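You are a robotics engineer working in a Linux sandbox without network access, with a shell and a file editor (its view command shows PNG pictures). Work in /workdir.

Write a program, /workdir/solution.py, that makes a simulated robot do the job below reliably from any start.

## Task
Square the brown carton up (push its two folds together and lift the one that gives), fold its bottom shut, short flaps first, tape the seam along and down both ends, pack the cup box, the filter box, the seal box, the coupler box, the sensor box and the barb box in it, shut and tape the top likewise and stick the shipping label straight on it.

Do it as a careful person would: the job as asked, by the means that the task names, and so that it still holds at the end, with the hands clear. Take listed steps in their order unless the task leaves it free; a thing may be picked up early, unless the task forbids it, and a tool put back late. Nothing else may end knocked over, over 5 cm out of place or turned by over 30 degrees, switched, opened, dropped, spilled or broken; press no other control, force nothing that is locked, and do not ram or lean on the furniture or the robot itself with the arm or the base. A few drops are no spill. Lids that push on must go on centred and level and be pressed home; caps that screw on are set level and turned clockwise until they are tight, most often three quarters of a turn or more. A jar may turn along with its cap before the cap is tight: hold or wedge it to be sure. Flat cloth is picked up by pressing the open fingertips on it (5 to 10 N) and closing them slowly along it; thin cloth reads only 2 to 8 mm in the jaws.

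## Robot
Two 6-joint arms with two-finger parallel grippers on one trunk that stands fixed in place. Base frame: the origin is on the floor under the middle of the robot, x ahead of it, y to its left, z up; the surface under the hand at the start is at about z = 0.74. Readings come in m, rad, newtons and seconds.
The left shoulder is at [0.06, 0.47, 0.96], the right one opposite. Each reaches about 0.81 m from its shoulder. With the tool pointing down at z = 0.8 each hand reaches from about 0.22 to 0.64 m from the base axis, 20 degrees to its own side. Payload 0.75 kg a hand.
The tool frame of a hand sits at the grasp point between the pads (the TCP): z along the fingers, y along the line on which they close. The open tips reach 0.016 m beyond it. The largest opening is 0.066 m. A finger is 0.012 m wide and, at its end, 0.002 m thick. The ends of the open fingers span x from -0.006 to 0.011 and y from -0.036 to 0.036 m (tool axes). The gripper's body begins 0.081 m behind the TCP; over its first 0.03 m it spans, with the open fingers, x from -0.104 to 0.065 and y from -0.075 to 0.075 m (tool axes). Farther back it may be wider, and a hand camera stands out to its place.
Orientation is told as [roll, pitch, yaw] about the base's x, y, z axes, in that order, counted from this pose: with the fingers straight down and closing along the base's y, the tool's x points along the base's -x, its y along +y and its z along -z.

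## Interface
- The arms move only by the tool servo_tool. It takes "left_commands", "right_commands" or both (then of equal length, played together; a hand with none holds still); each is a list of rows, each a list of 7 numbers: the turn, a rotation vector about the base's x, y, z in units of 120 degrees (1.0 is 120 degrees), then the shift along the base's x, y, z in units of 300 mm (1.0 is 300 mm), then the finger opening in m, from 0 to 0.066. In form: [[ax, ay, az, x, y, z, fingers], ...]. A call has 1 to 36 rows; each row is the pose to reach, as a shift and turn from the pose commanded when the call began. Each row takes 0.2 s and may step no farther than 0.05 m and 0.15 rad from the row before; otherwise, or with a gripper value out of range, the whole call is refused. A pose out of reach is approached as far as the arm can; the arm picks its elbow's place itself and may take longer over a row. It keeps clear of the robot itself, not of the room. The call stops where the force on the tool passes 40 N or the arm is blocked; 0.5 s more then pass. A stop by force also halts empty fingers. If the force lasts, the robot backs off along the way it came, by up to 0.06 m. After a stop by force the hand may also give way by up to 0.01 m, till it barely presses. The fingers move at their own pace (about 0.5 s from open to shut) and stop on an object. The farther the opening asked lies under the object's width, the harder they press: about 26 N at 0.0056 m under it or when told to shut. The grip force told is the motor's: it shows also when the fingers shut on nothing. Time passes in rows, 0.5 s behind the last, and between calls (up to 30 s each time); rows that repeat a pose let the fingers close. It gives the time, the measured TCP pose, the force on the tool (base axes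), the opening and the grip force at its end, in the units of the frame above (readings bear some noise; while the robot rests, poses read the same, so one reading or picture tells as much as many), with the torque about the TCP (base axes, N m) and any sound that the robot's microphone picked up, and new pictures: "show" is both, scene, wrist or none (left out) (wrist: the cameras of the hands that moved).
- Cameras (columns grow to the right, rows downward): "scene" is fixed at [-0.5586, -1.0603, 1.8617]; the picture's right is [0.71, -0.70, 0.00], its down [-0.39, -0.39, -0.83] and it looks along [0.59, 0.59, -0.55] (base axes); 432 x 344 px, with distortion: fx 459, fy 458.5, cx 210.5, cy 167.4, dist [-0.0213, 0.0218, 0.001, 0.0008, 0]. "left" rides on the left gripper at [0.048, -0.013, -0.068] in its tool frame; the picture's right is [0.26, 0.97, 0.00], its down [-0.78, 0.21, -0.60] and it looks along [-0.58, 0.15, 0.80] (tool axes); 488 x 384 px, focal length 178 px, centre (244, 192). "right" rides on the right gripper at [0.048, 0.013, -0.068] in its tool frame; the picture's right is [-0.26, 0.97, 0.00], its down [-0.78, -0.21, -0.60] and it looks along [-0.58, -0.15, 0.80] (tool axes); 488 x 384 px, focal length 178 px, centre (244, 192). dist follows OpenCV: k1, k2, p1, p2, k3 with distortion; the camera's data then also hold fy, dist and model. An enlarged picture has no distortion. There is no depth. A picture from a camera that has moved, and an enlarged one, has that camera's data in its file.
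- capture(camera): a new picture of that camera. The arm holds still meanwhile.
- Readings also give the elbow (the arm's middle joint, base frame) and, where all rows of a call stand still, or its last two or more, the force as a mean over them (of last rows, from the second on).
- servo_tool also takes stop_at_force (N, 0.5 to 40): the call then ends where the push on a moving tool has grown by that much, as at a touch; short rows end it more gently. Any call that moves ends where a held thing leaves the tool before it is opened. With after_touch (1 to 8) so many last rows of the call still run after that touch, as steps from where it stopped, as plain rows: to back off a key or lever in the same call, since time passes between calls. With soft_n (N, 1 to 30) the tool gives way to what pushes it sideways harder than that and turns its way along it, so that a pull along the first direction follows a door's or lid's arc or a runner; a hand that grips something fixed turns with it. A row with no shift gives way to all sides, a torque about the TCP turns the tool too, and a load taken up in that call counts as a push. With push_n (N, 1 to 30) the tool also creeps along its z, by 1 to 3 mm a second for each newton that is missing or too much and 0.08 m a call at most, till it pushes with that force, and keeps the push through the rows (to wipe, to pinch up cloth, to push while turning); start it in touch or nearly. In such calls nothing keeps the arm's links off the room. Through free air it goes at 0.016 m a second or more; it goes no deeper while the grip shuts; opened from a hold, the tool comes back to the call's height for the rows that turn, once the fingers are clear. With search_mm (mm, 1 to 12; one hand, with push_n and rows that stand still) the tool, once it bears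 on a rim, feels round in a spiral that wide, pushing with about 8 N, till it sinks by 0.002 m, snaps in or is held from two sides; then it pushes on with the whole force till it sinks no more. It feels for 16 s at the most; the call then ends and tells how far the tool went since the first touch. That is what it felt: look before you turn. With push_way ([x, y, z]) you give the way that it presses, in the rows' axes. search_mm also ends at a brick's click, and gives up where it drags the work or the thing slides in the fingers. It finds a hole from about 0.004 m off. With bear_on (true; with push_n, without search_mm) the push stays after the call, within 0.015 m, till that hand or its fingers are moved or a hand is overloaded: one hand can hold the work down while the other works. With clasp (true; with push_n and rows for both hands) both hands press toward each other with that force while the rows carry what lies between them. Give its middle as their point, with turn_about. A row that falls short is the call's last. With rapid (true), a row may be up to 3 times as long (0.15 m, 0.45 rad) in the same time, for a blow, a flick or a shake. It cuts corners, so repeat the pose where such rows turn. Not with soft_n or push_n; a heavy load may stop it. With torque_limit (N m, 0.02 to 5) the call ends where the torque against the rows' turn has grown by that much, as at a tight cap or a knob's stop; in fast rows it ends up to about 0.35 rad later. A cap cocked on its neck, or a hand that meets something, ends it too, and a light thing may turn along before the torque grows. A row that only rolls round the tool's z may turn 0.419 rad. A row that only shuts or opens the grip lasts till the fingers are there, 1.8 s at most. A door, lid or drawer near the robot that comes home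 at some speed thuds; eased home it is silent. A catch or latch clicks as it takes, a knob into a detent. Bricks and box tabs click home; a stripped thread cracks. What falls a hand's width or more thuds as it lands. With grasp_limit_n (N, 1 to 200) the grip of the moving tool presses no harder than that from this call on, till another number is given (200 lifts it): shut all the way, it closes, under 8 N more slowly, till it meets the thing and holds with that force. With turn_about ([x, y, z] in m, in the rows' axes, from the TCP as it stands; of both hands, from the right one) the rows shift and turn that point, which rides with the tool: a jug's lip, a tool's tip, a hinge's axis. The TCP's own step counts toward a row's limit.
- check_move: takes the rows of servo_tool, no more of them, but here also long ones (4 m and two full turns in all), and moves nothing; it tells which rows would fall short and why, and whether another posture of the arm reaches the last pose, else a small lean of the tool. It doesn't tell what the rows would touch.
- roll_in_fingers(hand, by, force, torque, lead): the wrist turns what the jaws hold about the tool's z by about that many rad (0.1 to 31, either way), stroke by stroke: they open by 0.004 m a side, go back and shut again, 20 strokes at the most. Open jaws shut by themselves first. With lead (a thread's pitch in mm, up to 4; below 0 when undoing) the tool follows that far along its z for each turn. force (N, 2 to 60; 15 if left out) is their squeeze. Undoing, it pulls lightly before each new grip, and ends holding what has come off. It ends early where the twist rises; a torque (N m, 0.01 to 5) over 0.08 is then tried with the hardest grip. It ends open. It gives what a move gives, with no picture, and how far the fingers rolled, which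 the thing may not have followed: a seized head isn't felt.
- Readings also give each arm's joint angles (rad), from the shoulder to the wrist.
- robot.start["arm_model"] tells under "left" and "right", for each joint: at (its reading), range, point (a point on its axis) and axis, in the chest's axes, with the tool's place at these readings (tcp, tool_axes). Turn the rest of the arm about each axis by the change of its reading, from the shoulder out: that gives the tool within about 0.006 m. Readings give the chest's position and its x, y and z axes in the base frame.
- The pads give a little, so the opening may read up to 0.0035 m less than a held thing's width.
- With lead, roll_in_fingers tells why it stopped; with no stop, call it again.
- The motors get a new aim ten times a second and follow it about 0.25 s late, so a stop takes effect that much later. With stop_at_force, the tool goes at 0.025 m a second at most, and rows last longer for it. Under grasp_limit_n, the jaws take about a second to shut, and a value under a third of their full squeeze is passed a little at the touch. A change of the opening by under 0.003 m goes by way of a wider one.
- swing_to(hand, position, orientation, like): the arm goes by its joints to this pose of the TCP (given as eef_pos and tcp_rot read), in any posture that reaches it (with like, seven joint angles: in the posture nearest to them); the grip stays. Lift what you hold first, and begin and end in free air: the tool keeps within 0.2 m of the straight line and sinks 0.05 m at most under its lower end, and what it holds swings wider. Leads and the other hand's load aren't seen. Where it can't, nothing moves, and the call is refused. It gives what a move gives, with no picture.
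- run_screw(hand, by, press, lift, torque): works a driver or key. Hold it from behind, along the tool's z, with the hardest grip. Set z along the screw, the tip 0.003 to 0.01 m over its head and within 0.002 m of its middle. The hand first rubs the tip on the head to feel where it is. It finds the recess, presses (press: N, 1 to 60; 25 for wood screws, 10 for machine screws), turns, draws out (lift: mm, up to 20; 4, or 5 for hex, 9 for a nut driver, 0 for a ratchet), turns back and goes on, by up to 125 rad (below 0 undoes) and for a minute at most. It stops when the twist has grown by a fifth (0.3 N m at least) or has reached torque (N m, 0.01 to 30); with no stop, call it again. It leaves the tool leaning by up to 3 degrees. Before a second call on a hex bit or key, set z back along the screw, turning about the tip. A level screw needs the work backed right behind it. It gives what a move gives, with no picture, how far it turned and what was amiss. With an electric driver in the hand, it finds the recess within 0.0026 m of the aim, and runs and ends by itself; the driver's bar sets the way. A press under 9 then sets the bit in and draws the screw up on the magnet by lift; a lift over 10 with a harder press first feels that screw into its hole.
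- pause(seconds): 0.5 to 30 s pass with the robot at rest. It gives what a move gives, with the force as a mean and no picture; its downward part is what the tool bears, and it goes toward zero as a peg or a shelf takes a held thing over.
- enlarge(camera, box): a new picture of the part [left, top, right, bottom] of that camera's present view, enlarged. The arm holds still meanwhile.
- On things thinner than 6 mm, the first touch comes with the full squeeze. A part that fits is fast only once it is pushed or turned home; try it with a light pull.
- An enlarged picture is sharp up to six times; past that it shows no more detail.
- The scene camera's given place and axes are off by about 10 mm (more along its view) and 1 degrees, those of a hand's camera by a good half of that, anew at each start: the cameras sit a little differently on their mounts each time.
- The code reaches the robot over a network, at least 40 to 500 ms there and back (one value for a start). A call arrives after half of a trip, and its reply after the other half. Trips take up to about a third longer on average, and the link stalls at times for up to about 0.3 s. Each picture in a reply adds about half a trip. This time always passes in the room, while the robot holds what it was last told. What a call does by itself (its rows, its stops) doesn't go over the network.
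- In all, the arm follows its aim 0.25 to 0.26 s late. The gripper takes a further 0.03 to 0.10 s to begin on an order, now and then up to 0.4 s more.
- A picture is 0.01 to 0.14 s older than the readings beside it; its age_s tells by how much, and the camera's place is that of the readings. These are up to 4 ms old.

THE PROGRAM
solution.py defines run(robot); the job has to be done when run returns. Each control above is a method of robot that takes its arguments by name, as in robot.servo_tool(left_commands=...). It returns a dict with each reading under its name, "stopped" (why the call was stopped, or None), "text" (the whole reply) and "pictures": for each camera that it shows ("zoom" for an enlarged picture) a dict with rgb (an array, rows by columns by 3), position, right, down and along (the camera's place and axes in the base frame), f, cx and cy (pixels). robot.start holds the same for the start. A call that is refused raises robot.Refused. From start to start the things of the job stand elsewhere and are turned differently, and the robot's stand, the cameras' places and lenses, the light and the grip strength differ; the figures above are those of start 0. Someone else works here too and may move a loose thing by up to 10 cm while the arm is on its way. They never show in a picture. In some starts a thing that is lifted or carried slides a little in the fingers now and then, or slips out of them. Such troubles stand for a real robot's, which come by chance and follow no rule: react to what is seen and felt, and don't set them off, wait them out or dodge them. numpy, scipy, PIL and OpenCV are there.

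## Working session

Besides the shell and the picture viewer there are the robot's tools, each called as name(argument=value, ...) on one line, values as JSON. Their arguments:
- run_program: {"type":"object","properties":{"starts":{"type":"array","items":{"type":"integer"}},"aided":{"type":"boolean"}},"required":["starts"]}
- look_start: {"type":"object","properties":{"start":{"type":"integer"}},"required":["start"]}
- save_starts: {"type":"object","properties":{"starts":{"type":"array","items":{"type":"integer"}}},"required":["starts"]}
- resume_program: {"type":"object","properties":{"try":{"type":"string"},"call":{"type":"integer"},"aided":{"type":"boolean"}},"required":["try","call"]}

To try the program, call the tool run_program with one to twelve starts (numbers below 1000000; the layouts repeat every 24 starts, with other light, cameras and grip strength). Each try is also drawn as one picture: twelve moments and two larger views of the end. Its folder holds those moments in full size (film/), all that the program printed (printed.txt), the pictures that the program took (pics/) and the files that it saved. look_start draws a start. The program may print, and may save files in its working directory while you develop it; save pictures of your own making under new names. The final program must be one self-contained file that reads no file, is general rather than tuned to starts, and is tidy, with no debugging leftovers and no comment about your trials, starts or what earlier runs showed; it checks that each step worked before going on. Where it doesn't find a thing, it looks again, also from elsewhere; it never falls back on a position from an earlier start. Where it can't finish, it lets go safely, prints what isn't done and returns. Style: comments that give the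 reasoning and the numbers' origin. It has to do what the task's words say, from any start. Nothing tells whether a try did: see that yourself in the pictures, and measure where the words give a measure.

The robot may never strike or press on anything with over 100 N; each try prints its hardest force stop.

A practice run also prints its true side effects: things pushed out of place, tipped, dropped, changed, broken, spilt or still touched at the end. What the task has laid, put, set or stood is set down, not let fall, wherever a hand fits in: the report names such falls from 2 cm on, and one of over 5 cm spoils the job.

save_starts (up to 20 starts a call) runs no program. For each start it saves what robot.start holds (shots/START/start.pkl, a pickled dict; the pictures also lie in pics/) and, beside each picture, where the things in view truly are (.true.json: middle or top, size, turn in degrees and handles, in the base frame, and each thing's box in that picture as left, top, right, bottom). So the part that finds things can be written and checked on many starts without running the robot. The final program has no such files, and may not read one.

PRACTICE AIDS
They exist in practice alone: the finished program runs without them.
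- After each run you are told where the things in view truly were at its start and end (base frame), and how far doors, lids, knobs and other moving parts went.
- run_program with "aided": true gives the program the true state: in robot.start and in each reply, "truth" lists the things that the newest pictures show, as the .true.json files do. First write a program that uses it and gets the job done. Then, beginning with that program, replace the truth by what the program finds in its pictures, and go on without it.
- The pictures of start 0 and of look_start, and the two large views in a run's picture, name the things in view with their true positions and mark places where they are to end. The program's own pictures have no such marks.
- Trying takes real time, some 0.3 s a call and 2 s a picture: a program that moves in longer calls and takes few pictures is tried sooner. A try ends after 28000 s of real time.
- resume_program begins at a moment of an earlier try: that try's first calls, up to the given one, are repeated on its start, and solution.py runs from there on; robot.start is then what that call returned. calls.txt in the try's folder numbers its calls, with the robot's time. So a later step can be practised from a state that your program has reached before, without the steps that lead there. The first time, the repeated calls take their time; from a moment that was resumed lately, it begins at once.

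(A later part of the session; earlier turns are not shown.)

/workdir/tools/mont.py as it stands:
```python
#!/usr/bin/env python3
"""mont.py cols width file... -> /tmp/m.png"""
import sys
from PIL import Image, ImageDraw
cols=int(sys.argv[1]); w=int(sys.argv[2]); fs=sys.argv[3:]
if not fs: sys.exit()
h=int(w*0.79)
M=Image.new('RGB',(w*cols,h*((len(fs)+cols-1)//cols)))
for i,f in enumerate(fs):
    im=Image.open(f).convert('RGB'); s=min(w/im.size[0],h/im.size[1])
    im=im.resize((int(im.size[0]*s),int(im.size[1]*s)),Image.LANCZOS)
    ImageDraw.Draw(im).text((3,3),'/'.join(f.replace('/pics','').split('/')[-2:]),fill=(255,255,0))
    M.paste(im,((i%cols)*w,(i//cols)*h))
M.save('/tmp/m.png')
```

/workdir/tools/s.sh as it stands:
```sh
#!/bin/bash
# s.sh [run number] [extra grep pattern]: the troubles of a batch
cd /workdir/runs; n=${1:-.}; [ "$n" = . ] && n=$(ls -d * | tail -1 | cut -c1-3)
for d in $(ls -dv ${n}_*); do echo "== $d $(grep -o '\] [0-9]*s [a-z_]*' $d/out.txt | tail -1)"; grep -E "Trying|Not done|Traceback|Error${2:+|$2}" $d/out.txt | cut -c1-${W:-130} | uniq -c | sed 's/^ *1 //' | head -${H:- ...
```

run_program(starts=[48,50,52,54,55,57,59,60,61,62,67,68], aided=true)

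```text
start 48: the program ran to its end; ended at 1425 s after 536 calls; force stops 0; side effects: none; picture: runs/097_start48/film.png
truly, at the start (base frame, m): brown carton middle [0.403, 0.097, 0.742], turned -75.0 degrees; cup box middle [0.474, 0.491, 0.765], turned -142.0 degrees; brown carton inside top [0.363, 0.086, 0.823], turned -75.0 degrees; filter box middle [0.395, 0.436, 0.765], turned -149.0 degrees; seal box middle [0.52, 0.425, 0.765], turned -147.0 degrees; coupler box middle [0.441, 0.371, 0.765], turned -140.0 degrees; sensor box middle [0.565, 0.36, 0.765], turned -141.0 degrees; barb box middle [0.486, 0.305, 0.765], turned -148.0 degrees; shipping label middle [0.468, -0.473, 0.815], turned -106.0 degrees; brown carton front bottom flap middle [0.318, 0.074, 0.742], turned to 0.0 degrees (shut 90.0, open 0.0); brown carton left bottom flap middle [0.314, 0.104, 0.748], turned to 0.0 degrees (shut 90.0, open 0.0); brown carton back bottom flap middle [0.36, -0.08, 0.751], turned to 0.0 degrees (shut 90.0, open 0.0); brown carton left wall middle [0.395, 0.126, 0.748], turned to 2.0 degrees (shut 90.0, open 0.0); brown carton right bottom flap middle [0.372, -0.108, 0.745], turned to -0.0 degrees (shut 90.0, open 0.0); brown carton back wall middle [0.446, -0.057, 0.751], turned to 178.0 degrees (shut 90.0, open 0.0); brown carton left top flap middle [0.477, 0.149, 0.748], turned to 0.0 degrees (shut 90.0, open 0.0)
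truly, at the end (base frame, m): brown carton middle [0.436, 0.059, 0.79], turned -37.0 degrees; shipping label middle [0.388, -0.051, 0.84], turned -128.0 degrees; label feeder middle [0.493, -0.48, 0.777], turned -106.0 degrees; parts board middle [0.476, 0.405, 0.744], turned -145.0 degrees; red tape gun middle [0.442, -0.26, 0.769], turned -4.0 degrees
truly, parts that move: brown carton front bottom flap turns from 90 (shut) to 0 (open) degrees: 0 at the start, 0 to 90.3 on the way, 90 at the end; brown carton left bottom flap turns from 90 (shut) to 0 (open) degrees: 0 at the start, -2.6 to 94.4 on the way, 89.7 at the end; brown carton back bottom flap turns from 90 (shut) to 0 (open) degrees: 0 at the start, 0 to 90.3 on the way, 90 at the end; brown carton left wall turns from 90 (shut) to 0 (open) degrees: 2 at the start, 2 to 123.6 on the way, 88.5 at the end; brown carton right bottom flap turns from 90 (shut) to 0 (open) degrees: -0 at the start, -2.1 to 96.9 on the way, 89.7 at the end; brown carton back wall turns from 90 (shut) to 0 (open) degrees: 178 at the start, 45 to 178 on the way, 91.5 at the end; brown carton left top flap turns from 90 (shut) to 0 (open) degrees: 0 at the start, -69.4 to 94.2 on the way, 89.7 at the end; brown carton front top flap turns from 90 (shut) to 0 (open) degrees: 0 at the start, -84.7 to 90.3 on the way, 89.9 at the end

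start 50: the program ran to its end; ended at 1240 s after 524 calls; force stops 0; side effects: none; picture: runs/097_start50/film.png
truly, at the start (base frame, m): brown carton middle [0.478, 0.139, 0.742], turned -95.0 degrees; cup box middle [0.477, 0.471, 0.765], turned -56.0 degrees; brown carton inside top [0.436, 0.143, 0.823], turned -95.0 degrees; filter box middle [0.527, 0.39, 0.765], turned -63.0 degrees; seal box middle [0.545, 0.513, 0.765], turned -61.0 degrees; coupler box middle [0.595, 0.431, 0.765], turned -54.0 degrees; sensor box middle [0.614, 0.555, 0.765], turned -55.0 degrees; barb box middle [0.664, 0.473, 0.765], turned -62.0 degrees; shipping label middle [0.542, -0.484, 0.815], turned -72.0 degrees; brown carton back bottom flap middle [0.376, -0.012, 0.751], turned to 0.0 degrees (shut 90.0, open 0.0); brown carton right bottom flap middle [0.377, -0.042, 0.745], turned to -0.0 degrees (shut 90.0, open 0.0); parts board middle [0.563, 0.468, 0.744], turned -59.0 degrees; brown carton back wall middle [0.464, -0.02, 0.751], turned to 178.0 degrees (shut 90.0, open 0.0); brown carton front bottom flap middle [0.39, 0.147, 0.742], turned to 0.0 degrees (shut 90.0, open 0.0); brown carton right wall middle [0.461, -0.05, 0.745], turned to 2.0 degrees (shut 90.0, open 0.0); brown carton left bottom flap middle [0.396, 0.177, 0.748], turned to 0.0 degrees (shut 90.0, open 0.0)
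truly, at the end (base frame, m): brown carton middle [0.503, 0.011, 0.79], turned -42.0 degrees; shipping label middle [0.445, -0.095, 0.84], turned -132.0 degrees; label feeder middle [0.567, -0.476, 0.777], turned -72.0 degrees; parts board middle [0.563, 0.468, 0.744], turned -59.0 degrees
truly, parts that move: brown carton back bottom flap turns from 90 (shut) to 0 (open) degrees: 0 at the start, -3 to 90.3 on the way, 90 at the end; brown carton right bottom flap turns from 90 (shut) to 0 (open) degrees: -0 at the start, -2.9 to 97.2 on the way, 89.7 at the end; brown carton back wall turns from 90 (shut) to 0 (open) degrees: 178 at the start, 45 to 178 on the way, 91.2 at the end; brown carton front bottom flap turns from 90 (shut) to 0 (open) degrees: 0 at the start, 0 to 90.3 on the way, 90 at the end; brown carton right wall turns from 90 (shut) to 0 (open) degrees: 2 at the start, 2 to 135 on the way, 88.8 at the end; brown carton left bottom flap turns from 90 (shut) to 0 (open) degrees: 0 at the start, -2.9 to 93 on the way, 89.7 at the end; brown carton left wall turns from 90 (shut) to 0 (open) degrees: 2 at the start, 2 to 121.1 on the way, 88.8 at the end; brown carton left top flap turns from 90 (shut) to 0 (open) degrees: 0 at the start, -61.9 to 95.2 on the way, 89.8 at the end

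start 52: the program ran to its end; ended at 1523 s after 568 calls; force stops 0; side effects: none; picture: runs/097_start52/film.png
truly, at the start (base frame, m): brown carton middle [0.487, 0.06, 0.742], turned -96.0 degrees; cup box middle [0.569, 0.304, 0.765], turned 72.0 degrees; brown carton inside top [0.446, 0.065, 0.823], turned -96.0 degrees; filter box middle [0.603, 0.394, 0.765], turned 65.0 degrees; seal box middle [0.494, 0.333, 0.765], turned 67.0 degrees; coupler box middle [0.529, 0.423, 0.765], turned 74.0 degrees; sensor box middle [0.42, 0.362, 0.765], turned 73.0 degrees; barb box middle [0.454, 0.451, 0.765], turned 66.0 degrees; shipping label middle [0.541, -0.46, 0.815], turned -81.0 degrees; parts board middle [0.519, 0.375, 0.744], turned 69.0 degrees; brown carton back bottom flap middle [0.382, -0.089, 0.751], turned to 0.0 degrees (shut 90.0, open 0.0); brown carton front bottom flap middle [0.399, 0.07, 0.742], turned to 0.0 degrees (shut 90.0, open 0.0); brown carton left bottom flap middle [0.406, 0.099, 0.748], turned to 0.0 degrees (shut 90.0, open 0.0); brown carton back wall middle [0.47, -0.099, 0.751], turned to 178.0 degrees (shut 90.0, open 0.0); brown carton left wall middle [0.491, 0.09, 0.748], turned to 2.0 degrees (shut 90.0, open 0.0); brown carton back top flap middle [0.558, -0.108, 0.751], turned to 0.0 degrees (shut 90.0, open 0.0)
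truly, at the end (base frame, m): brown carton middle [0.526, 0.017, 0.79], turned -43.0 degrees; shipping label middle [0.466, -0.089, 0.84], turned -131.0 degrees; label feeder middle [0.567, -0.456, 0.777], turned -81.0 degrees; parts board middle [0.519, 0.375, 0.744], turned 69.0 degrees; red tape gun middle [0.539, -0.298, 0.769], turned -5.0 degrees
truly, parts that move: brown carton back bottom flap turns from 90 (shut) to 0 (open) degrees: 0 at the start, -2.5 to 90.3 on the way, 90 at the end; brown carton front bottom flap turns from 90 (shut) to 0 (open) degrees: 0 at the start, 0 to 90.3 on the way, 90 at the end; brown carton left bottom flap turns from 90 (shut) to 0 (open) degrees: 0 at the start, -5.3 to 95.4 on the way, 89.7 at the end; brown carton back wall turns from 90 (shut) to 0 (open) degrees: 178 at the start, 45 to 178 on the way, 91.4 at the end; brown carton left wall turns from 90 (shut) to 0 (open) degrees: 2 at the start, 2 to 124.2 on the way, 88.6 at the end; brown carton back top flap turns from 90 (shut) to 0 (open) degrees: 0 at the start, -85.7 to 90.3 on the way, 90.1 at the end; brown carton left top flap turns from 90 (shut) to 0 (open) degrees: 0 at the start, -54.4 to 97.4 on the way, 89.8 at the end; brown carton right wall turns from 90 (shut) to 0 (open) degrees: 2 at the start, 2 to 135 on the way, 88.6 at the end

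start 54: the program ran to its end; ended at 1222 s after 528 calls; force stops 0; side effects: none; picture: runs/097_start54/film.png
truly, at the start (base frame, m): brown carton middle [0.444, 0.104, 0.742], turned -99.0 degrees; cup box middle [0.437, 0.527, 0.765], turned -139.0 degrees; brown carton inside top [0.402, 0.11, 0.823], turned -99.0 degrees; filter box middle [0.361, 0.468, 0.765], turned -146.0 degrees; seal box middle [0.486, 0.465, 0.765], turned -144.0 degrees; coupler box middle [0.411, 0.405, 0.765], turned -137.0 degrees; sensor box middle [0.536, 0.402, 0.765], turned -138.0 degrees; barb box middle [0.461, 0.342, 0.765], turned -145.0 degrees; shipping label middle [0.41, -0.472, 0.815], turned -78.0 degrees; brown carton back bottom flap middle [0.33, -0.04, 0.751], turned to 0.0 degrees (shut 90.0, open 0.0); brown carton front bottom flap middle [0.356, 0.118, 0.742], turned to 0.0 degrees (shut 90.0, open 0.0); brown carton left bottom flap middle [0.365, 0.147, 0.748], turned to 0.0 degrees (shut 90.0, open 0.0); brown carton back wall middle [0.418, -0.054, 0.751], turned to 178.0 degrees (shut 90.0, open 0.0); parts board middle [0.444, 0.441, 0.744], turned -142.0 degrees; brown carton left wall middle [0.449, 0.133, 0.748], turned to 2.0 degrees (shut 90.0, open 0.0); brown carton back top flap middle [0.506, -0.069, 0.751], turned to 0.0 degrees (shut 90.0, open 0.0)
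truly, at the end (base frame, m): brown carton middle [0.441, 0.066, 0.79], turned -36.0 degrees; shipping label middle [0.397, -0.043, 0.84], turned -125.0 degrees; label feeder middle [0.436, -0.467, 0.777], turned -78.0 degrees; parts board middle [0.444, 0.441, 0.744], turned -142.0 degrees; red tape gun middle [0.47, -0.27, 0.769], turned 3.0 degrees
truly, parts that move: brown carton back bottom flap turns from 90 (shut) to 0 (open) degrees: 0 at the start, -3.2 to 90.3 on the way, 90 at the end; brown carton front bottom flap turns from 90 (shut) to 0 (open) degrees: 0 at the start, -0.4 to 90.3 on the way, 90 at the end; brown carton left bottom flap turns from 90 (shut) to 0 (open) degrees: 0 at the start, -3.4 to 93.6 on the way, 89.7 at the end; brown carton back wall turns from 90 (shut) to 0 (open) degrees: 178 at the start, 45 to 178 on the way, 91.3 at the end; brown carton left wall turns from 90 (shut) to 0 (open) degrees: 2 at the start, 2 to 122.1 on the way, 88.7 at the end; brown carton back top flap turns from 90 (shut) to 0 (open) degrees: 0 at the start, -84.3 to 90.3 on the way, 90.1 at the end; brown carton left top flap turns from 90 (shut) to 0 (open) degrees: 0 at the start, -67.2 to 96.4 on the way, 89.8 at the end; brown carton front top flap turns from 90 (shut) to 0 (open) degrees: 0 at the start, -87.2 to 90.3 on the way, 89.9 at the end

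start 55: the program ran to its end; ended at 1285 s after 538 calls; force stops 1, the hardest at 54 N; side effects: none; picture: runs/097_start55/film.png
truly, at the start (base frame, m): cup box middle [0.495, 0.463, 0.765], turned -90.0 degrees; filter box middle [0.49, 0.367, 0.765], turned -97.0 degrees; seal box middle [0.575, 0.459, 0.765], turned -95.0 degrees; coupler box middle [0.57, 0.363, 0.765], turned -88.0 degrees; sensor box middle [0.655, 0.454, 0.765], turned -89.0 degrees; barb box middle [0.649, 0.359, 0.765], turned -96.0 degrees; shipping label middle [0.428, -0.396, 0.815], turned -88.0 degrees; brown carton back bottom flap middle [0.384, -0.03, 0.751], turned to 0.0 degrees (shut 90.0, open 0.0); brown carton front bottom flap middle [0.391, 0.13, 0.742], turned to 0.0 degrees (shut 90.0, open 0.0); brown carton back wall middle [0.473, -0.034, 0.751], turned to 178.0 degrees (shut 90.0, open 0.0); brown carton left bottom flap middle [0.397, 0.16, 0.748], turned to 0.0 degrees (shut 90.0, open 0.0); brown carton left wall middle [0.481, 0.156, 0.748], turned to 2.0 degrees (shut 90.0, open 0.0); brown carton back top flap middle [0.561, -0.038, 0.751], turned to 0.0 degrees (shut 90.0, open 0.0); red tape gun middle [0.462, -0.221, 0.769], turned -5.0 degrees; brown carton front top flap middle [0.569, 0.122, 0.742], turned to 0.0 degrees (shut 90.0, open 0.0); brown carton left top flap middle [0.566, 0.152, 0.748], turned to 0.0 degrees (shut 90.0, open 0.0)
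truly, at the end (base frame, m): brown carton middle [0.43, 0.073, 0.79], turned -34.0 degrees; shipping label middle [0.389, -0.055, 0.84], turned -123.0 degrees; label feeder middle [0.454, -0.395, 0.777], turned -88.0 degrees; parts board middle [0.564, 0.411, 0.744], turned -93.0 degrees; red tape gun middle [0.472, -0.236, 0.769], turned -4.0 degrees
truly, parts that move: brown carton back bottom flap turns from 90 (shut) to 0 (open) degrees: 0 at the start, -3.3 to 90.3 on the way, 90 at the end; brown carton front bottom flap turns from 90 (shut) to 0 (open) degrees: 0 at the start, -0.3 to 90.3 on the way, 90 at the end; brown carton back wall turns from 90 (shut) to 0 (open) degrees: 178 at the start, 45 to 178 on the way, 91.6 at the end; brown carton left bottom flap turns from 90 (shut) to 0 (open) degrees: 0 at the start, -3.9 to 93 on the way, 89.7 at the end; brown carton left wall turns from 90 (shut) to 0 (open) degrees: 2 at the start, 2 to 121.4 on the way, 88.4 at the end; brown carton back top flap turns from 90 (shut) to 0 (open) degrees: 0 at the start, -82.5 to 90.3 on the way, 90.1 at the end; brown carton front top flap turns from 90 (shut) to 0 (open) degrees: 0 at the start, -89.7 to 90.3 on the way, 89.9 at the end; brown carton left top flap turns from 90 (shut) to 0 (open) degrees: 0 at the start, -71.4 to 95.4 on the way, 89.8 at the end

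start 57: the program ran to its end; ended at 1373 s after 549 calls; force stops 0; side effects: none; picture: runs/097_start57/film.png
truly, at the start (base frame, m): brown carton middle [0.418, 0.127, 0.742], turned -89.0 degrees; cup box middle [0.606, 0.436, 0.765], turned 126.0 degrees; brown carton inside top [0.376, 0.126, 0.823], turned -89.0 degrees; filter box middle [0.553, 0.517, 0.765], turned 119.0 degrees; seal box middle [0.539, 0.392, 0.765], turned 121.0 degrees; coupler box middle [0.486, 0.473, 0.765], turned 128.0 degrees; sensor box middle [0.471, 0.349, 0.765], turned 127.0 degrees; barb box middle [0.419, 0.429, 0.765], turned 120.0 degrees; shipping label middle [0.504, -0.39, 0.815], turned -84.0 degrees; brown carton back bottom flap middle [0.332, -0.034, 0.751], turned to 0.0 degrees (shut 90.0, open 0.0); brown carton front bottom flap middle [0.33, 0.126, 0.742], turned to 0.0 degrees (shut 90.0, open 0.0); brown carton left bottom flap middle [0.333, 0.156, 0.748], turned to 0.0 degrees (shut 90.0, open 0.0); brown carton back wall middle [0.421, -0.033, 0.751], turned to 178.0 degrees (shut 90.0, open 0.0); brown carton left wall middle [0.418, 0.157, 0.748], turned to 2.0 degrees (shut 90.0, open 0.0); brown carton back top flap middle [0.509, -0.032, 0.751], turned to 0.0 degrees (shut 90.0, open 0.0); brown carton front top flap middle [0.507, 0.128, 0.742], turned to 0.0 degrees (shut 90.0, open 0.0)
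truly, at the end (base frame, m): brown carton middle [0.445, 0.086, 0.79], turned -34.0 degrees; shipping label middle [0.401, -0.026, 0.84], turned -123.0 degrees; label feeder middle [0.53, -0.387, 0.777], turned -84.0 degrees; parts board middle [0.519, 0.437, 0.744], turned 123.0 degrees; red tape gun middle [0.449, -0.22, 0.769], turned -5.0 degrees
truly, parts that move: brown carton back bottom flap turns from 90 (shut) to 0 (open) degrees: 0 at the start, -0.1 to 90.3 on the way, 90 at the end; brown carton front bottom flap turns from 90 (shut) to 0 (open) degrees: 0 at the start, 0 to 90.3 on the way, 90 at the end; brown carton left bottom flap turns from 90 (shut) to 0 (open) degrees: 0 at the start, -0.3 to 92.1 on the way, 89.7 at the end; brown carton back wall turns from 90 (shut) to 0 (open) degrees: 178 at the start, 45 to 178 on the way, 91.1 at the end; brown carton left wall turns from 90 (shut) to 0 (open) degrees: 2 at the start, 2 to 123.5 on the way, 88.9 at the end; brown carton back top flap turns from 90 (shut) to 0 (open) degrees: 0 at the start, -83.2 to 90.3 on the way, 90 at the end; brown carton front top flap turns from 90 (shut) to 0 (open) degrees: 0 at the start, -85.3 to 90.3 on the way, 89.9 at the end; brown carton left top flap turns from 90 (shut) to 0 (open) degrees: 0 at the start, -65.8 to 95 on the way, 89.7 at the end

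start 59: the program ran to its end; ended at 1182 s after 517 calls; force stops 0; side effects: none; picture: runs/097_start59/film.png
truly, at the start (base frame, m): cup box middle [0.444, 0.5, 0.765], turned -43.0 degrees; brown carton inside top [0.378, 0.221, 0.823], turned -103.0 degrees; filter box middle [0.51, 0.431, 0.765], turned -50.0 degrees; seal box middle [0.501, 0.556, 0.765], turned -48.0 degrees; coupler box middle [0.568, 0.487, 0.765], turned -41.0 degrees; sensor box middle [0.559, 0.612, 0.765], turned -42.0 degrees; barb box middle [0.625, 0.543, 0.765], turned -49.0 degrees; shipping label middle [0.427, -0.411, 0.815], turned -104.0 degrees; brown carton back bottom flap middle [0.296, 0.076, 0.751], turned to 0.0 degrees (shut 90.0, open 0.0); brown carton back wall middle [0.382, 0.055, 0.751], turned to 178.0 degrees (shut 90.0, open 0.0); brown carton back top flap middle [0.469, 0.035, 0.751], turned to 0.0 degrees (shut 90.0, open 0.0); brown carton front bottom flap middle [0.332, 0.231, 0.742], turned to 0.0 degrees (shut 90.0, open 0.0); brown carton left bottom flap middle [0.343, 0.26, 0.748], turned to 0.0 degrees (shut 90.0, open 0.0); brown carton left wall middle [0.426, 0.24, 0.748], turned to 2.0 degrees (shut 90.0, open 0.0); red tape gun middle [0.413, -0.22, 0.769], turned -16.0 degrees; brown carton front top flap middle [0.505, 0.191, 0.742], turned to 0.0 degrees (shut 90.0, open 0.0)
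truly, at the end (base frame, m): brown carton middle [0.435, 0.081, 0.79], turned -35.0 degrees; shipping label middle [0.427, -0.411, 0.815], turned -104.0 degrees; label feeder middle [0.453, -0.417, 0.777], turned -104.0 degrees; red tape gun middle [0.416, -0.233, 0.769], turned -16.0 degrees; brown carton left top flap middle [0.332, 0.054, 0.834], turned to 89.8 degrees (shut 90.0, open 0.0); brown carton front top flap middle [0.412, 0.048, 0.838], turned to 90.1 degrees (shut 90.0, open 0.0); brown carton left wall middle [0.298, 0.076, 0.79], turned to 88.4 degrees (shut 90.0, open 0.0); brown carton back top flap middle [0.369, -0.023, 0.838], turned to 89.9 degrees (shut 90.0, open 0.0); brown carton right top flap middle [0.448, -0.029, 0.834], turned to 89.8 degrees (shut 90.0, open 0.0); brown carton back wall middle [0.345, -0.056, 0.79], turned to 91.6 degrees (shut 90.0, open 0.0); brown carton back bottom flap middle [0.369, -0.023, 0.742], turned to 90.0 degrees (shut 90.0, open 0.0); brown carton right wall middle [0.482, -0.051, 0.79], turned to 88.4 degrees (shut 90.0, open 0.0)
truly, parts that move: brown carton back bottom flap turns from 90 (shut) to 0 (open) degrees: 0 at the start, -6.2 to 90.3 on the way, 90 at the end; brown carton back wall turns from 90 (shut) to 0 (open) degrees: 178 at the start, 45 to 178 on the way, 91.6 at the end; brown carton back top flap turns from 90 (shut) to 0 (open) degrees: 0 at the start, -87.2 to 90.3 on the way, 89.9 at the end; brown carton front bottom flap turns from 90 (shut) to 0 (open) degrees: 0 at the start, 0 to 90.3 on the way, 90 at the end; brown carton left bottom flap turns from 90 (shut) to 0 (open) degrees: 0 at the start, -9.7 to 96.9 on the way, 89.7 at the end; brown carton left wall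 turns from 90 (shut) to 0 (open) degrees: 2 at the start, 2 to 121.7 on the way, 88.4 at the end; brown carton front top flap turns from 90 (shut) to 0 (open) degrees: 0 at the start, -90 to 90.3 on the way, 90.1 at the end; brown carton left top flap turns from 90 (shut) to 0 (open) degrees: 0 at the start, -71.5 to 98.2 on the way, 89.8 at the end

start 60: the program ran to its end; ended at 1272 s after 556 calls; force stops 0; side effects: none; picture: runs/097_start60/film.png
truly, at the start (base frame, m): brown carton middle [0.384, 0.07, 0.742], turned -89.0 degrees; cup box middle [0.457, 0.41, 0.765], turned -65.0 degrees; brown carton inside top [0.342, 0.07, 0.823], turned -89.0 degrees; filter box middle [0.493, 0.321, 0.765], turned -72.0 degrees; seal box middle [0.531, 0.44, 0.765], turned -70.0 degrees; coupler box middle [0.567, 0.351, 0.765], turned -63.0 degrees; sensor box middle [0.606, 0.47, 0.765], turned -64.0 degrees; barb box middle [0.641, 0.38, 0.765], turned -71.0 degrees; shipping label middle [0.414, -0.519, 0.815], turned -106.0 degrees; brown carton back wall middle [0.386, -0.089, 0.751], turned to 178.0 degrees (shut 90.0, open 0.0); brown carton back bottom flap middle [0.297, -0.091, 0.751], turned to 0.0 degrees (shut 90.0, open 0.0); brown carton front bottom flap middle [0.295, 0.069, 0.742], turned to 0.0 degrees (shut 90.0, open 0.0); brown carton left wall middle [0.384, 0.101, 0.748], turned to 2.0 degrees (shut 90.0, open 0.0); brown carton left bottom flap middle [0.299, 0.099, 0.748], turned to 0.0 degrees (shut 90.0, open 0.0); brown carton back top flap middle [0.475, -0.088, 0.751], turned to 0.0 degrees (shut 90.0, open 0.0); brown carton front top flap middle [0.473, 0.072, 0.742], turned to 0.0 degrees (shut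 90.0, open 0.0)
truly, at the end (base frame, m): brown carton middle [0.44, 0.069, 0.79], turned -35.0 degrees; shipping label middle [0.4, -0.041, 0.84], turned -124.0 degrees; label feeder middle [0.439, -0.526, 0.777], turned -106.0 degrees; red tape gun middle [0.447, -0.336, 0.769], turned 7.0 degrees; parts board middle [0.542, 0.392, 0.744], turned -68.0 degrees
truly, parts that move: brown carton back wall turns from 90 (shut) to 0 (open) degrees: 178 at the start, 45 to 178 on the way, 91.6 at the end; brown carton back bottom flap turns from 90 (shut) to 0 (open) degrees: 0 at the start, -2.4 to 90.3 on the way, 90 at the end; brown carton front bottom flap turns from 90 (shut) to 0 (open) degrees: 0 at the start, 0 to 90.3 on the way, 90 at the end; brown carton left wall turns from 90 (shut) to 0 (open) degrees: 2 at the start, 2 to 123.1 on the way, 88.4 at the end; brown carton left bottom flap turns from 90 (shut) to 0 (open) degrees: 0 at the start, -2.3 to 93.5 on the way, 89.7 at the end; brown carton back top flap turns from 90 (shut) to 0 (open) degrees: 0 at the start, -86.5 to 90.3 on the way, 90.1 at the end; brown carton front top flap turns from 90 (shut) to 0 (open) degrees: 0 at the start, -88.9 to 90.3 on the way, 89.9 at the end; brown carton left top flap turns from 90 (shut) to 0 (open) degrees: 0 at the start, -65.1 to 96.9 on the way, 89.8 at the end

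start 61: the program ran to its end; ended at 1639 s after 582 calls; force stops 0; side effects: none; picture: runs/097_start61/film.png
truly, at the start (base frame, m): brown carton middle [0.409, -0.036, 0.742], turned -65.0 degrees; cup box middle [0.46, 0.257, 0.765], turned -22.0 degrees; brown carton inside top [0.371, -0.054, 0.823], turned -65.0 degrees; filter box middle [0.546, 0.216, 0.765], turned -29.0 degrees; seal box middle [0.494, 0.329, 0.765], turned -27.0 degrees; coupler box middle [0.581, 0.288, 0.765], turned -20.0 degrees; sensor box middle [0.528, 0.402, 0.765], turned -21.0 degrees; barb box middle [0.615, 0.36, 0.765], turned -28.0 degrees; shipping label middle [0.454, -0.542, 0.815], turned -105.0 degrees; brown carton left bottom flap middle [0.319, -0.046, 0.748], turned to 0.0 degrees (shut 90.0, open 0.0); brown carton front bottom flap middle [0.329, -0.075, 0.742], turned to 0.0 degrees (shut 90.0, open 0.0); brown carton left wall middle [0.396, -0.009, 0.748], turned to 2.0 degrees (shut 90.0, open 0.0); brown carton left top flap middle [0.473, 0.027, 0.748], turned to 0.0 degrees (shut 90.0, open 0.0); brown carton back bottom flap middle [0.397, -0.219, 0.751], turned to 0.0 degrees (shut 90.0, open 0.0); brown carton front top flap middle [0.489, 0.002, 0.742], turned to 0.0 degrees (shut 90.0, open 0.0); brown carton back wall middle [0.478, -0.181, 0.751], turned to 178.0 degrees (shut 90.0, open 0.0)
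truly, at the end (base frame, m): brown carton middle [0.439, 0.083, 0.79], turned -31.0 degrees; shipping label middle [0.403, -0.035, 0.84], turned -121.0 degrees; label feeder middle [0.479, -0.549, 0.777], turned -105.0 degrees; red tape gun middle [0.485, -0.359, 0.769], turned -1.0 degrees; parts board middle [0.534, 0.302, 0.744], turned -25.0 degrees
truly, parts that move: brown carton left bottom flap turns from 90 (shut) to 0 (open) degrees: 0 at the start, -5 to 94.4 on the way, 89.7 at the end; brown carton front bottom flap turns from 90 (shut) to 0 (open) degrees: 0 at the start, -0.2 to 90.3 on the way, 90 at the end; brown carton left wall turns from 90 (shut) to 0 (open) degrees: 2 at the start, 2 to 122 on the way, 88.5 at the end; brown carton left top flap turns from 90 (shut) to 0 (open) degrees: 0 at the start, -63 to 97.2 on the way, 89.8 at the end; brown carton back bottom flap turns from 90 (shut) to 0 (open) degrees: 0 at the start, -4.6 to 90.3 on the way, 90 at the end; brown carton front top flap turns from 90 (shut) to 0 (open) degrees: 0 at the start, -88.3 to 90.3 on the way, 89.9 at the end; brown carton back wall turns from 90 (shut) to 0 (open) degrees: 178 at the start, 45 to 178 on the way, 91.5 at the end; brown carton back top flap turns from 90 (shut) to 0 (open) degrees: 0 at the start, -85.9 to 90.3 on the way, 90.1 at the end

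start 62: the program ran to its end; ended at 1250 s after 536 calls; force stops 0; side effects: none; picture: runs/097_start62/film.png
truly, at the start (base frame, m): brown carton middle [0.457, 0.161, 0.742], turned -91.0 degrees; cup box middle [0.569, 0.465, 0.765], turned -74.0 degrees; brown carton inside top [0.415, 0.162, 0.823], turned -91.0 degrees; filter box middle [0.59, 0.371, 0.765], turned -81.0 degrees; seal box middle [0.647, 0.482, 0.765], turned -79.0 degrees; coupler box middle [0.668, 0.389, 0.765], turned -72.0 degrees; sensor box middle [0.725, 0.5, 0.765], turned -73.0 degrees; barb box middle [0.746, 0.406, 0.765], turned -80.0 degrees; shipping label middle [0.503, -0.415, 0.815], turned -114.0 degrees; brown carton back bottom flap middle [0.366, 0.003, 0.751], turned to 0.0 degrees (shut 90.0, open 0.0); brown carton back wall middle [0.454, 0.001, 0.751], turned to 178.0 degrees (shut 90.0, open 0.0); brown carton back top flap middle [0.543, -0.001, 0.751], turned to 0.0 degrees (shut 90.0, open 0.0); brown carton front bottom flap middle [0.369, 0.162, 0.742], turned to 0.0 degrees (shut 90.0, open 0.0); brown carton left bottom flap middle [0.373, 0.193, 0.748], turned to 0.0 degrees (shut 90.0, open 0.0); brown carton left wall middle [0.458, 0.191, 0.748], turned to 2.0 degrees (shut 90.0, open 0.0); parts board middle [0.649, 0.434, 0.744], turned -77.0 degrees
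truly, at the end (base frame, m): brown carton middle [0.467, 0.048, 0.79], turned -39.0 degrees; shipping label middle [0.414, -0.06, 0.84], turned -128.0 degrees; label feeder middle [0.527, -0.426, 0.777], turned -114.0 degrees; red tape gun middle [0.523, -0.242, 0.769], turned 2.0 degrees
truly, parts that move: brown carton back bottom flap turns from 90 (shut) to 0 (open) degrees: 0 at the start, -3.3 to 90.3 on the way, 90 at the end; brown carton back wall turns from 90 (shut) to 0 (open) degrees: 178 at the start, 45 to 178 on the way, 91.4 at the end; brown carton back top flap turns from 90 (shut) to 0 (open) degrees: 0 at the start, -85.3 to 90.3 on the way, 90.1 at the end; brown carton front bottom flap turns from 90 (shut) to 0 (open) degrees: 0 at the start, 0 to 90.3 on the way, 90 at the end; brown carton left bottom flap turns from 90 (shut) to 0 (open) degrees: 0 at the start, -4.8 to 94.2 on the way, 89.7 at the end; brown carton left wall turns from 90 (shut) to 0 (open) degrees: 2 at the start, 2 to 121.9 on the way, 88.6 at the end; brown carton left top flap turns from 90 (shut) to 0 (open) degrees: 0 at the start, -64.1 to 97.3 on the way, 89.8 at the end; brown carton front top flap turns from 90 (shut) to 0 (open) degrees: 0 at the start, -89.5 to 90.3 on the way, 90 at the end

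start 67: the program ran to its end; ended at 1201 s after 525 calls; force stops 0; side effects: none; picture: runs/097_start67/film.png
truly, at the start (base frame, m): cup box middle [0.673, 0.538, 0.765], turned -171.0 degrees; brown carton inside top [0.467, 0.18, 0.823], turned -90.0 degrees; filter box middle [0.577, 0.527, 0.765], turned -178.0 degrees; seal box middle [0.681, 0.458, 0.765], turned -176.0 degrees; coupler box middle [0.586, 0.448, 0.765], turned -169.0 degrees; sensor box middle [0.69, 0.379, 0.765], turned -170.0 degrees; barb box middle [0.595, 0.368, 0.765], turned -177.0 degrees; shipping label middle [0.47, -0.457, 0.815], turned -72.0 degrees; brown carton back bottom flap middle [0.421, 0.02, 0.751], turned to 0.0 degrees (shut 90.0, open 0.0); brown carton back wall middle [0.51, 0.02, 0.751], turned to 178.0 degrees (shut 90.0, open 0.0); brown carton front bottom flap middle [0.421, 0.18, 0.742], turned to 0.0 degrees (shut 90.0, open 0.0); brown carton left bottom flap middle [0.424, 0.21, 0.748], turned to 0.0 degrees (shut 90.0, open 0.0); brown carton left wall middle [0.509, 0.21, 0.748], turned to 2.0 degrees (shut 90.0, open 0.0); brown carton back top flap middle [0.599, 0.02, 0.751], turned to 0.0 degrees (shut 90.0, open 0.0); parts board middle [0.633, 0.461, 0.744], turned -174.0 degrees
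truly, at the end (base frame, m): brown carton middle [0.457, 0.048, 0.79], turned -38.0 degrees; shipping label middle [0.408, -0.06, 0.84], turned -128.0 degrees; label feeder middle [0.494, -0.449, 0.777], turned -72.0 degrees; red tape gun middle [0.525, -0.294, 0.769], turned 7.0 degrees
truly, parts that move: brown carton back bottom flap turns from 90 (shut) to 0 (open) degrees: 0 at the start, -1.8 to 90.3 on the way, 90 at the end; brown carton back wall turns from 90 (shut) to 0 (open) degrees: 178 at the start, 45 to 178 on the way, 91.6 at the end; brown carton front bottom flap turns from 90 (shut) to 0 (open) degrees: 0 at the start, 0 to 90.3 on the way, 90 at the end; brown carton left bottom flap turns from 90 (shut) to 0 (open) degrees: 0 at the start, -5.3 to 94.5 on the way, 89.7 at the end; brown carton left wall turns from 90 (shut) to 0 (open) degrees: 2 at the start, 2 to 124.6 on the way, 88.4 at the end; brown carton back top flap turns from 90 (shut) to 0 (open) degrees: 0 at the start, -85.5 to 90.3 on the way, 90.1 at the end; brown carton left top flap turns from 90 (shut) to 0 (open) degrees: 0 at the start, -57.6 to 95.1 on the way, 89.8 at the end; brown carton front top flap turns from 90 (shut) to 0 (open) degrees: 0 at the start, -85 to 90.3 on the way, 89.9 at the end

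start 68: the program ran to its end; ended at 1278 s after 543 calls; force stops 0; side effects: none; picture: runs/097_start68/film.png
truly, at the start (base frame, m): brown carton middle [0.409, 0.059, 0.742], turned -74.0 degrees; cup box middle [0.599, 0.407, 0.765], turned 135.0 degrees; brown carton inside top [0.369, 0.047, 0.823], turned -74.0 degrees; filter box middle [0.535, 0.478, 0.765], turned 128.0 degrees; seal box middle [0.539, 0.354, 0.765], turned 130.0 degrees; coupler box middle [0.475, 0.425, 0.765], turned 137.0 degrees; sensor box middle [0.479, 0.3, 0.765], turned 136.0 degrees; barb box middle [0.416, 0.372, 0.765], turned 129.0 degrees; shipping label middle [0.409, -0.455, 0.815], turned -89.0 degrees; brown carton front bottom flap middle [0.324, 0.034, 0.742], turned to 0.0 degrees (shut 90.0, open 0.0); brown carton left bottom flap middle [0.319, 0.064, 0.748], turned to 0.0 degrees (shut 90.0, open 0.0); brown carton back bottom flap middle [0.369, -0.119, 0.751], turned to 0.0 degrees (shut 90.0, open 0.0); brown carton left wall middle [0.401, 0.088, 0.748], turned to 2.0 degrees (shut 90.0, open 0.0); brown carton right bottom flap middle [0.381, -0.147, 0.745], turned to -0.0 degrees (shut 90.0, open 0.0); brown carton back wall middle [0.454, -0.094, 0.751], turned to 178.0 degrees (shut 90.0, open 0.0); brown carton left top flap middle [0.482, 0.112, 0.748], turned to 0.0 degrees (shut 90.0, open 0.0)
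truly, at the end (base frame, m): brown carton middle [0.433, 0.071, 0.79], turned -33.0 degrees; shipping label middle [0.39, -0.04, 0.84], turned -122.0 degrees; label feeder middle [0.435, -0.455, 0.777], turned -89.0 degrees; red tape gun middle [0.434, -0.286, 0.769], turned 16.0 degrees; parts board middle [0.513, 0.395, 0.744], turned 132.0 degrees
truly, parts that move: brown carton front bottom flap turns from 90 (shut) to 0 (open) degrees: 0 at the start, -1 to 90.3 on the way, 90 at the end; brown carton left bottom flap turns from 90 (shut) to 0 (open) degrees: 0 at the start, -2.2 to 91.1 on the way, 89.7 at the end; brown carton back bottom flap turns from 90 (shut) to 0 (open) degrees: 0 at the start, -3.2 to 90.3 on the way, 90 at the end; brown carton left wall turns from 90 (shut) to 0 (open) degrees: 2 at the start, 2 to 135 on the way, 88.9 at the end; brown carton right bottom flap turns from 90 (shut) to 0 (open) degrees: -0 at the start, -2.4 to 96.3 on the way, 89.7 at the end; brown carton back wall turns from 90 (shut) to 0 (open) degrees: 178 at the start, 45 to 178 on the way, 91.1 at the end; brown carton left top flap turns from 90 (shut) to 0 (open) degrees: 0 at the start, -67 to 93.7 on the way, 89.7 at the end; brown carton front top flap turns from 90 (shut) to 0 (open) degrees: 0 at the start, -85.6 to 90.3 on the way, 89.9 at the end
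```

```bash
cd /workdir; H=14 tools/s.sh 097 'stopped'; tail -25 runs/097_start59/out.txt | cut -c1-220
```

```text
== 097_start48 ] 1418s stick_label
Trying to pack the seal box: the seal box is not in the hand.
== 097_start50 ] 1235s stick_label
== 097_start52 ] 1517s stick_label
== 097_start54 ] 1218s stick_label
== 097_start55 ] 1280s stick_label
  [297] stopped in row 2 (left hand): the force on the tool passed its limit at 54 N (the readings are from after the stop); the c
!! pack: stopped in row 2 (left hand): the force on the tool passed its limit at 54 N (the readings are from after the stop); the 
Trying to pack the cup box: stopped in row 2 (left hand): the force on the tool passed its limit at 54 N (the readings are from af
== 097_start57 ] 1368s stick_label
== 097_start59 ] 1151s check_tape
Trying to pack the seal box: the seal box is not in the hand.
Trying to stick the label on: a pose was out of reach.
      3 Trying to let go: a pose was out of reach.
Not done: stick the label on; take the hands away.
== 097_start60 ] 1267s stick_label
Trying to pack the seal box: the seal box is not in the hand.
== 097_start61 ] 1633s stick_label
Trying to pack the filter box: the filter box is not in the hand.
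  [496] stopped in row 10 (right hand): the held thing left the tool; the commanded pose is now the measured one
Trying to put the tape gun back: the tape gun slipped out.
Trying to find the tape gun: the tape gun is not to be seen as it should be.
== 097_start62 ] 1245s stick_label
Trying to pack the barb box: the barb box is not in the hand.
  [355] stopped in row 4 (left hand): the held thing left the tool; the commanded pose is now the measured one
== 097_start67 ] 1197s stick_label
== 097_start68 ] 1273s stick_label
Trying to pack the filter box: the filter box is not in the hand.
 bare0.00 [342] 783s pack
 bare0.00 [353] 808s pack
 bare0.00 [364] 834s pack
 bare0.22 [376] 860s pack t[-35 -32 -45 -44]
[387] 885s bring_to_gun C 432 82 790 y-35 t90 t[-12 -12 -45 -44]
[396] 906s fold_short_flaps C 432 82 790 y-36 t90 t[97 99 -45 -]
[422] 966s hold_seam C 435 82 790 y-35 t90 t[shut]
[432] 998s take_gun C 435 81 790 y-35 t90 GUN 0 7 d4 p0
   seat 1 1 d3.0 p0.0 true 1 8 d4.9 p-0.1 q0.73
 r snapr r <5 p-0> r rr rr <-2 p0> rr r r rrr r <-2 p-0> r r r snapr <8 p0> snap[478] 1096s run_tape C 435 80 790 y-35 t90 GUN 1 5 d6 p4
   seat 1 6 d6.0 p0.0 true 1 8 d6.1 p1.1 q0.80
[493] 1137s return_gun C 435 81 790 y-35 t90
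 tint18  tint22 [501] 1151s check_tape
  [509] right hand out of reach, approached as far as the arm can: row 9 (row 9: the arm would meet the robot's body; short by 0.009 m and 0.017 rad)
!! take_label: a pose was out of reach
!! stick_label: a pose was out of reach
Trying to stick the label on: a pose was out of reach.
  [513] right hand out of reach, approached as far as the arm can: row 1 (row 1: the arm would meet the robot's body; short by 0.012 m and 0.0 rad)
Trying to let go: a pose was out of reach.
  [515] right hand out of reach, approached as far as the arm can: row 1 (row 1: the arm would meet the robot's body; short by 0.006 m and 0.0 rad)
Trying to let go: a pose was out of reach.
  [517] right hand out of reach, approached as far as the arm can: row 1 (row 1: the arm would meet the robot's body; short by 0.007 m and 0.0 rad)
Trying to let go: a pose was out of reach.
Not done: stick the label on; take the hands away.
real 1251s
```

```bash
cd /workdir; grep -n -B6 -A12 '\[297\]' runs/097_start55/out.txt | cut -c1-260; echo; grep -B6 -A8 '\[355\]' runs/097_start62/out.txt | cut -c1-220; ls runs/097_start55/z runs/097_start55/v | grep -E '^(28|29|30)'; ls runs/097_start59/z | tail -3; sed -n 285,300p runs/097_start55/calls.txt
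```

```text
14-[235] 518s return_gun C 344 -58 869 y-33 t90 t[- - - -0]
15- tint19  tint17 [243] 532s check_tape t[-0 - - -]
16-[255] 567s turn_back C 283 96 869 y-89 t90
17-[269] 607s turn_over C 448 96 790 y-91 t90 t[-0 -0 0 0]
18-[292] 666s spread_flaps C 450 92 790 y-94 t90 t[-35 - -46 -42]
19-    [296] pack:830 l 3 2 16 dq0.03 g64
20:  [297] stopped in row 2 (left hand): the force on the tool passed its limit at 54 N (the readings are from after the stop); the commanded pose is now the measured one
21-!! pack: stopped in row 2 (left hand): the force on the tool passed its limit at 54 N (the readings are from after the stop); the commanded pose is now the measured one
22-Trying to pack the cup box: stopped in row 2 (left hand): the force on the tool passed its limit at 54 N (the readings are from after the stop); the commanded pose is now the measured one.
23- bare0.00 [314] 717s pack
24- bare0.00 [326] 750s pack
25- bare0.00 [337] 779s pack
26- bare0.00 [348] 806s pack
27- bare0.00 [359] 835s pack
28- bare0.20 [371] 864s pack C 451 90 790 y-94 t90 t[-35 -33 -45 -41]
29-[382] 888s bring_to_gun C 428 72 790 y-35 t90 t[-13 -13 -45 -41]
30-[391] 910s fold_short_flaps C 428 72 790 y-36 t90 t[95 98 -45 -]
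31-[417] 970s hold_seam C 428 72 790 y-35 t90 t[shut]
32-[427] 1000s take_gun C 428 71 790 y-35 t90 GUN -2 -1 d6 p-0

 bare0.00 [314] 702s pack
 bare0.00 [325] 730s pack
 bare0.00 [336] 758s pack
 bare0.00 [347] 785s pack
!! pack: the barb box is not in the hand
Trying to pack the barb box: the barb box is not in the hand.
  [355] stopped in row 4 (left hand): the held thing left the tool; the commanded pose is now the measured one
 bare0.15 [371] 839s pack C 461 95 790 y-94 t90 t[-32 -31 -45 -42]
[382] 864s bring_to_gun C 465 51 790 y-39 t90 t[-10 -12 -45 -42]
[391] 885s fold_short_flaps C 465 51 790 y-40 t90 t[96 99 -45 -]
    [412] hold_seam:511 l 10 6 5 dq0.02 g66
    [413] hold_seam:512 l 9 4 7 dq0.02 g66
[417] 942s hold_seam C 466 48 790 y-40 t90 t[shut]
[427] 971s take_gun C 466 47 790 y-39 t90 GUN -2 10 d5 p0
   seat 2 3 d4.2 p0.0 true -2 10 d4.5 p0.1 q0.81
290_carton.pkl
290_carton0.jpg
290_carton1.jpg
294_cup.pkl
294_cup0.jpg
305_cup.pkl
305_cup0.jpg
292_spread_flaps.jpg
298_MISHAP_pack.jpg
501_check_tape.jpg
510_MISHAP_take_label.jpg
511_MISHAP_stick_label.jpg
285 652.6 s servo_tool
286 655.0 s servo_tool
287 656.3 s servo_tool
288 661.0 s servo_tool
289 661.1 s capture
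290 661.3 s capture
291 665.7 s servo_tool
292 665.8 s enlarge
293 669.4 s servo_tool
294 669.5 s capture
295 676.5 s servo_tool
296 678.3 s servo_tool
297 679.2 s servo_tool
298 679.3 s enlarge
299 680.6 s servo_tool
300 682.5 s servo_tool
```

```bash
cd /workdir; python3 tools/mont.py 3 480 runs/097_start55/v/294_cup0.jpg runs/097_start55/z/298_MISHAP_pack.jpg runs/097_start55/v/305_cup0.jpg runs/097_start59/z/510_MISHAP_take_label.jpg $(ls runs/097_start62/z/*MISHAP*) $(ls runs/097_start62/v/*barb0.jpg | tail -1)
```

```text
(no output)
```

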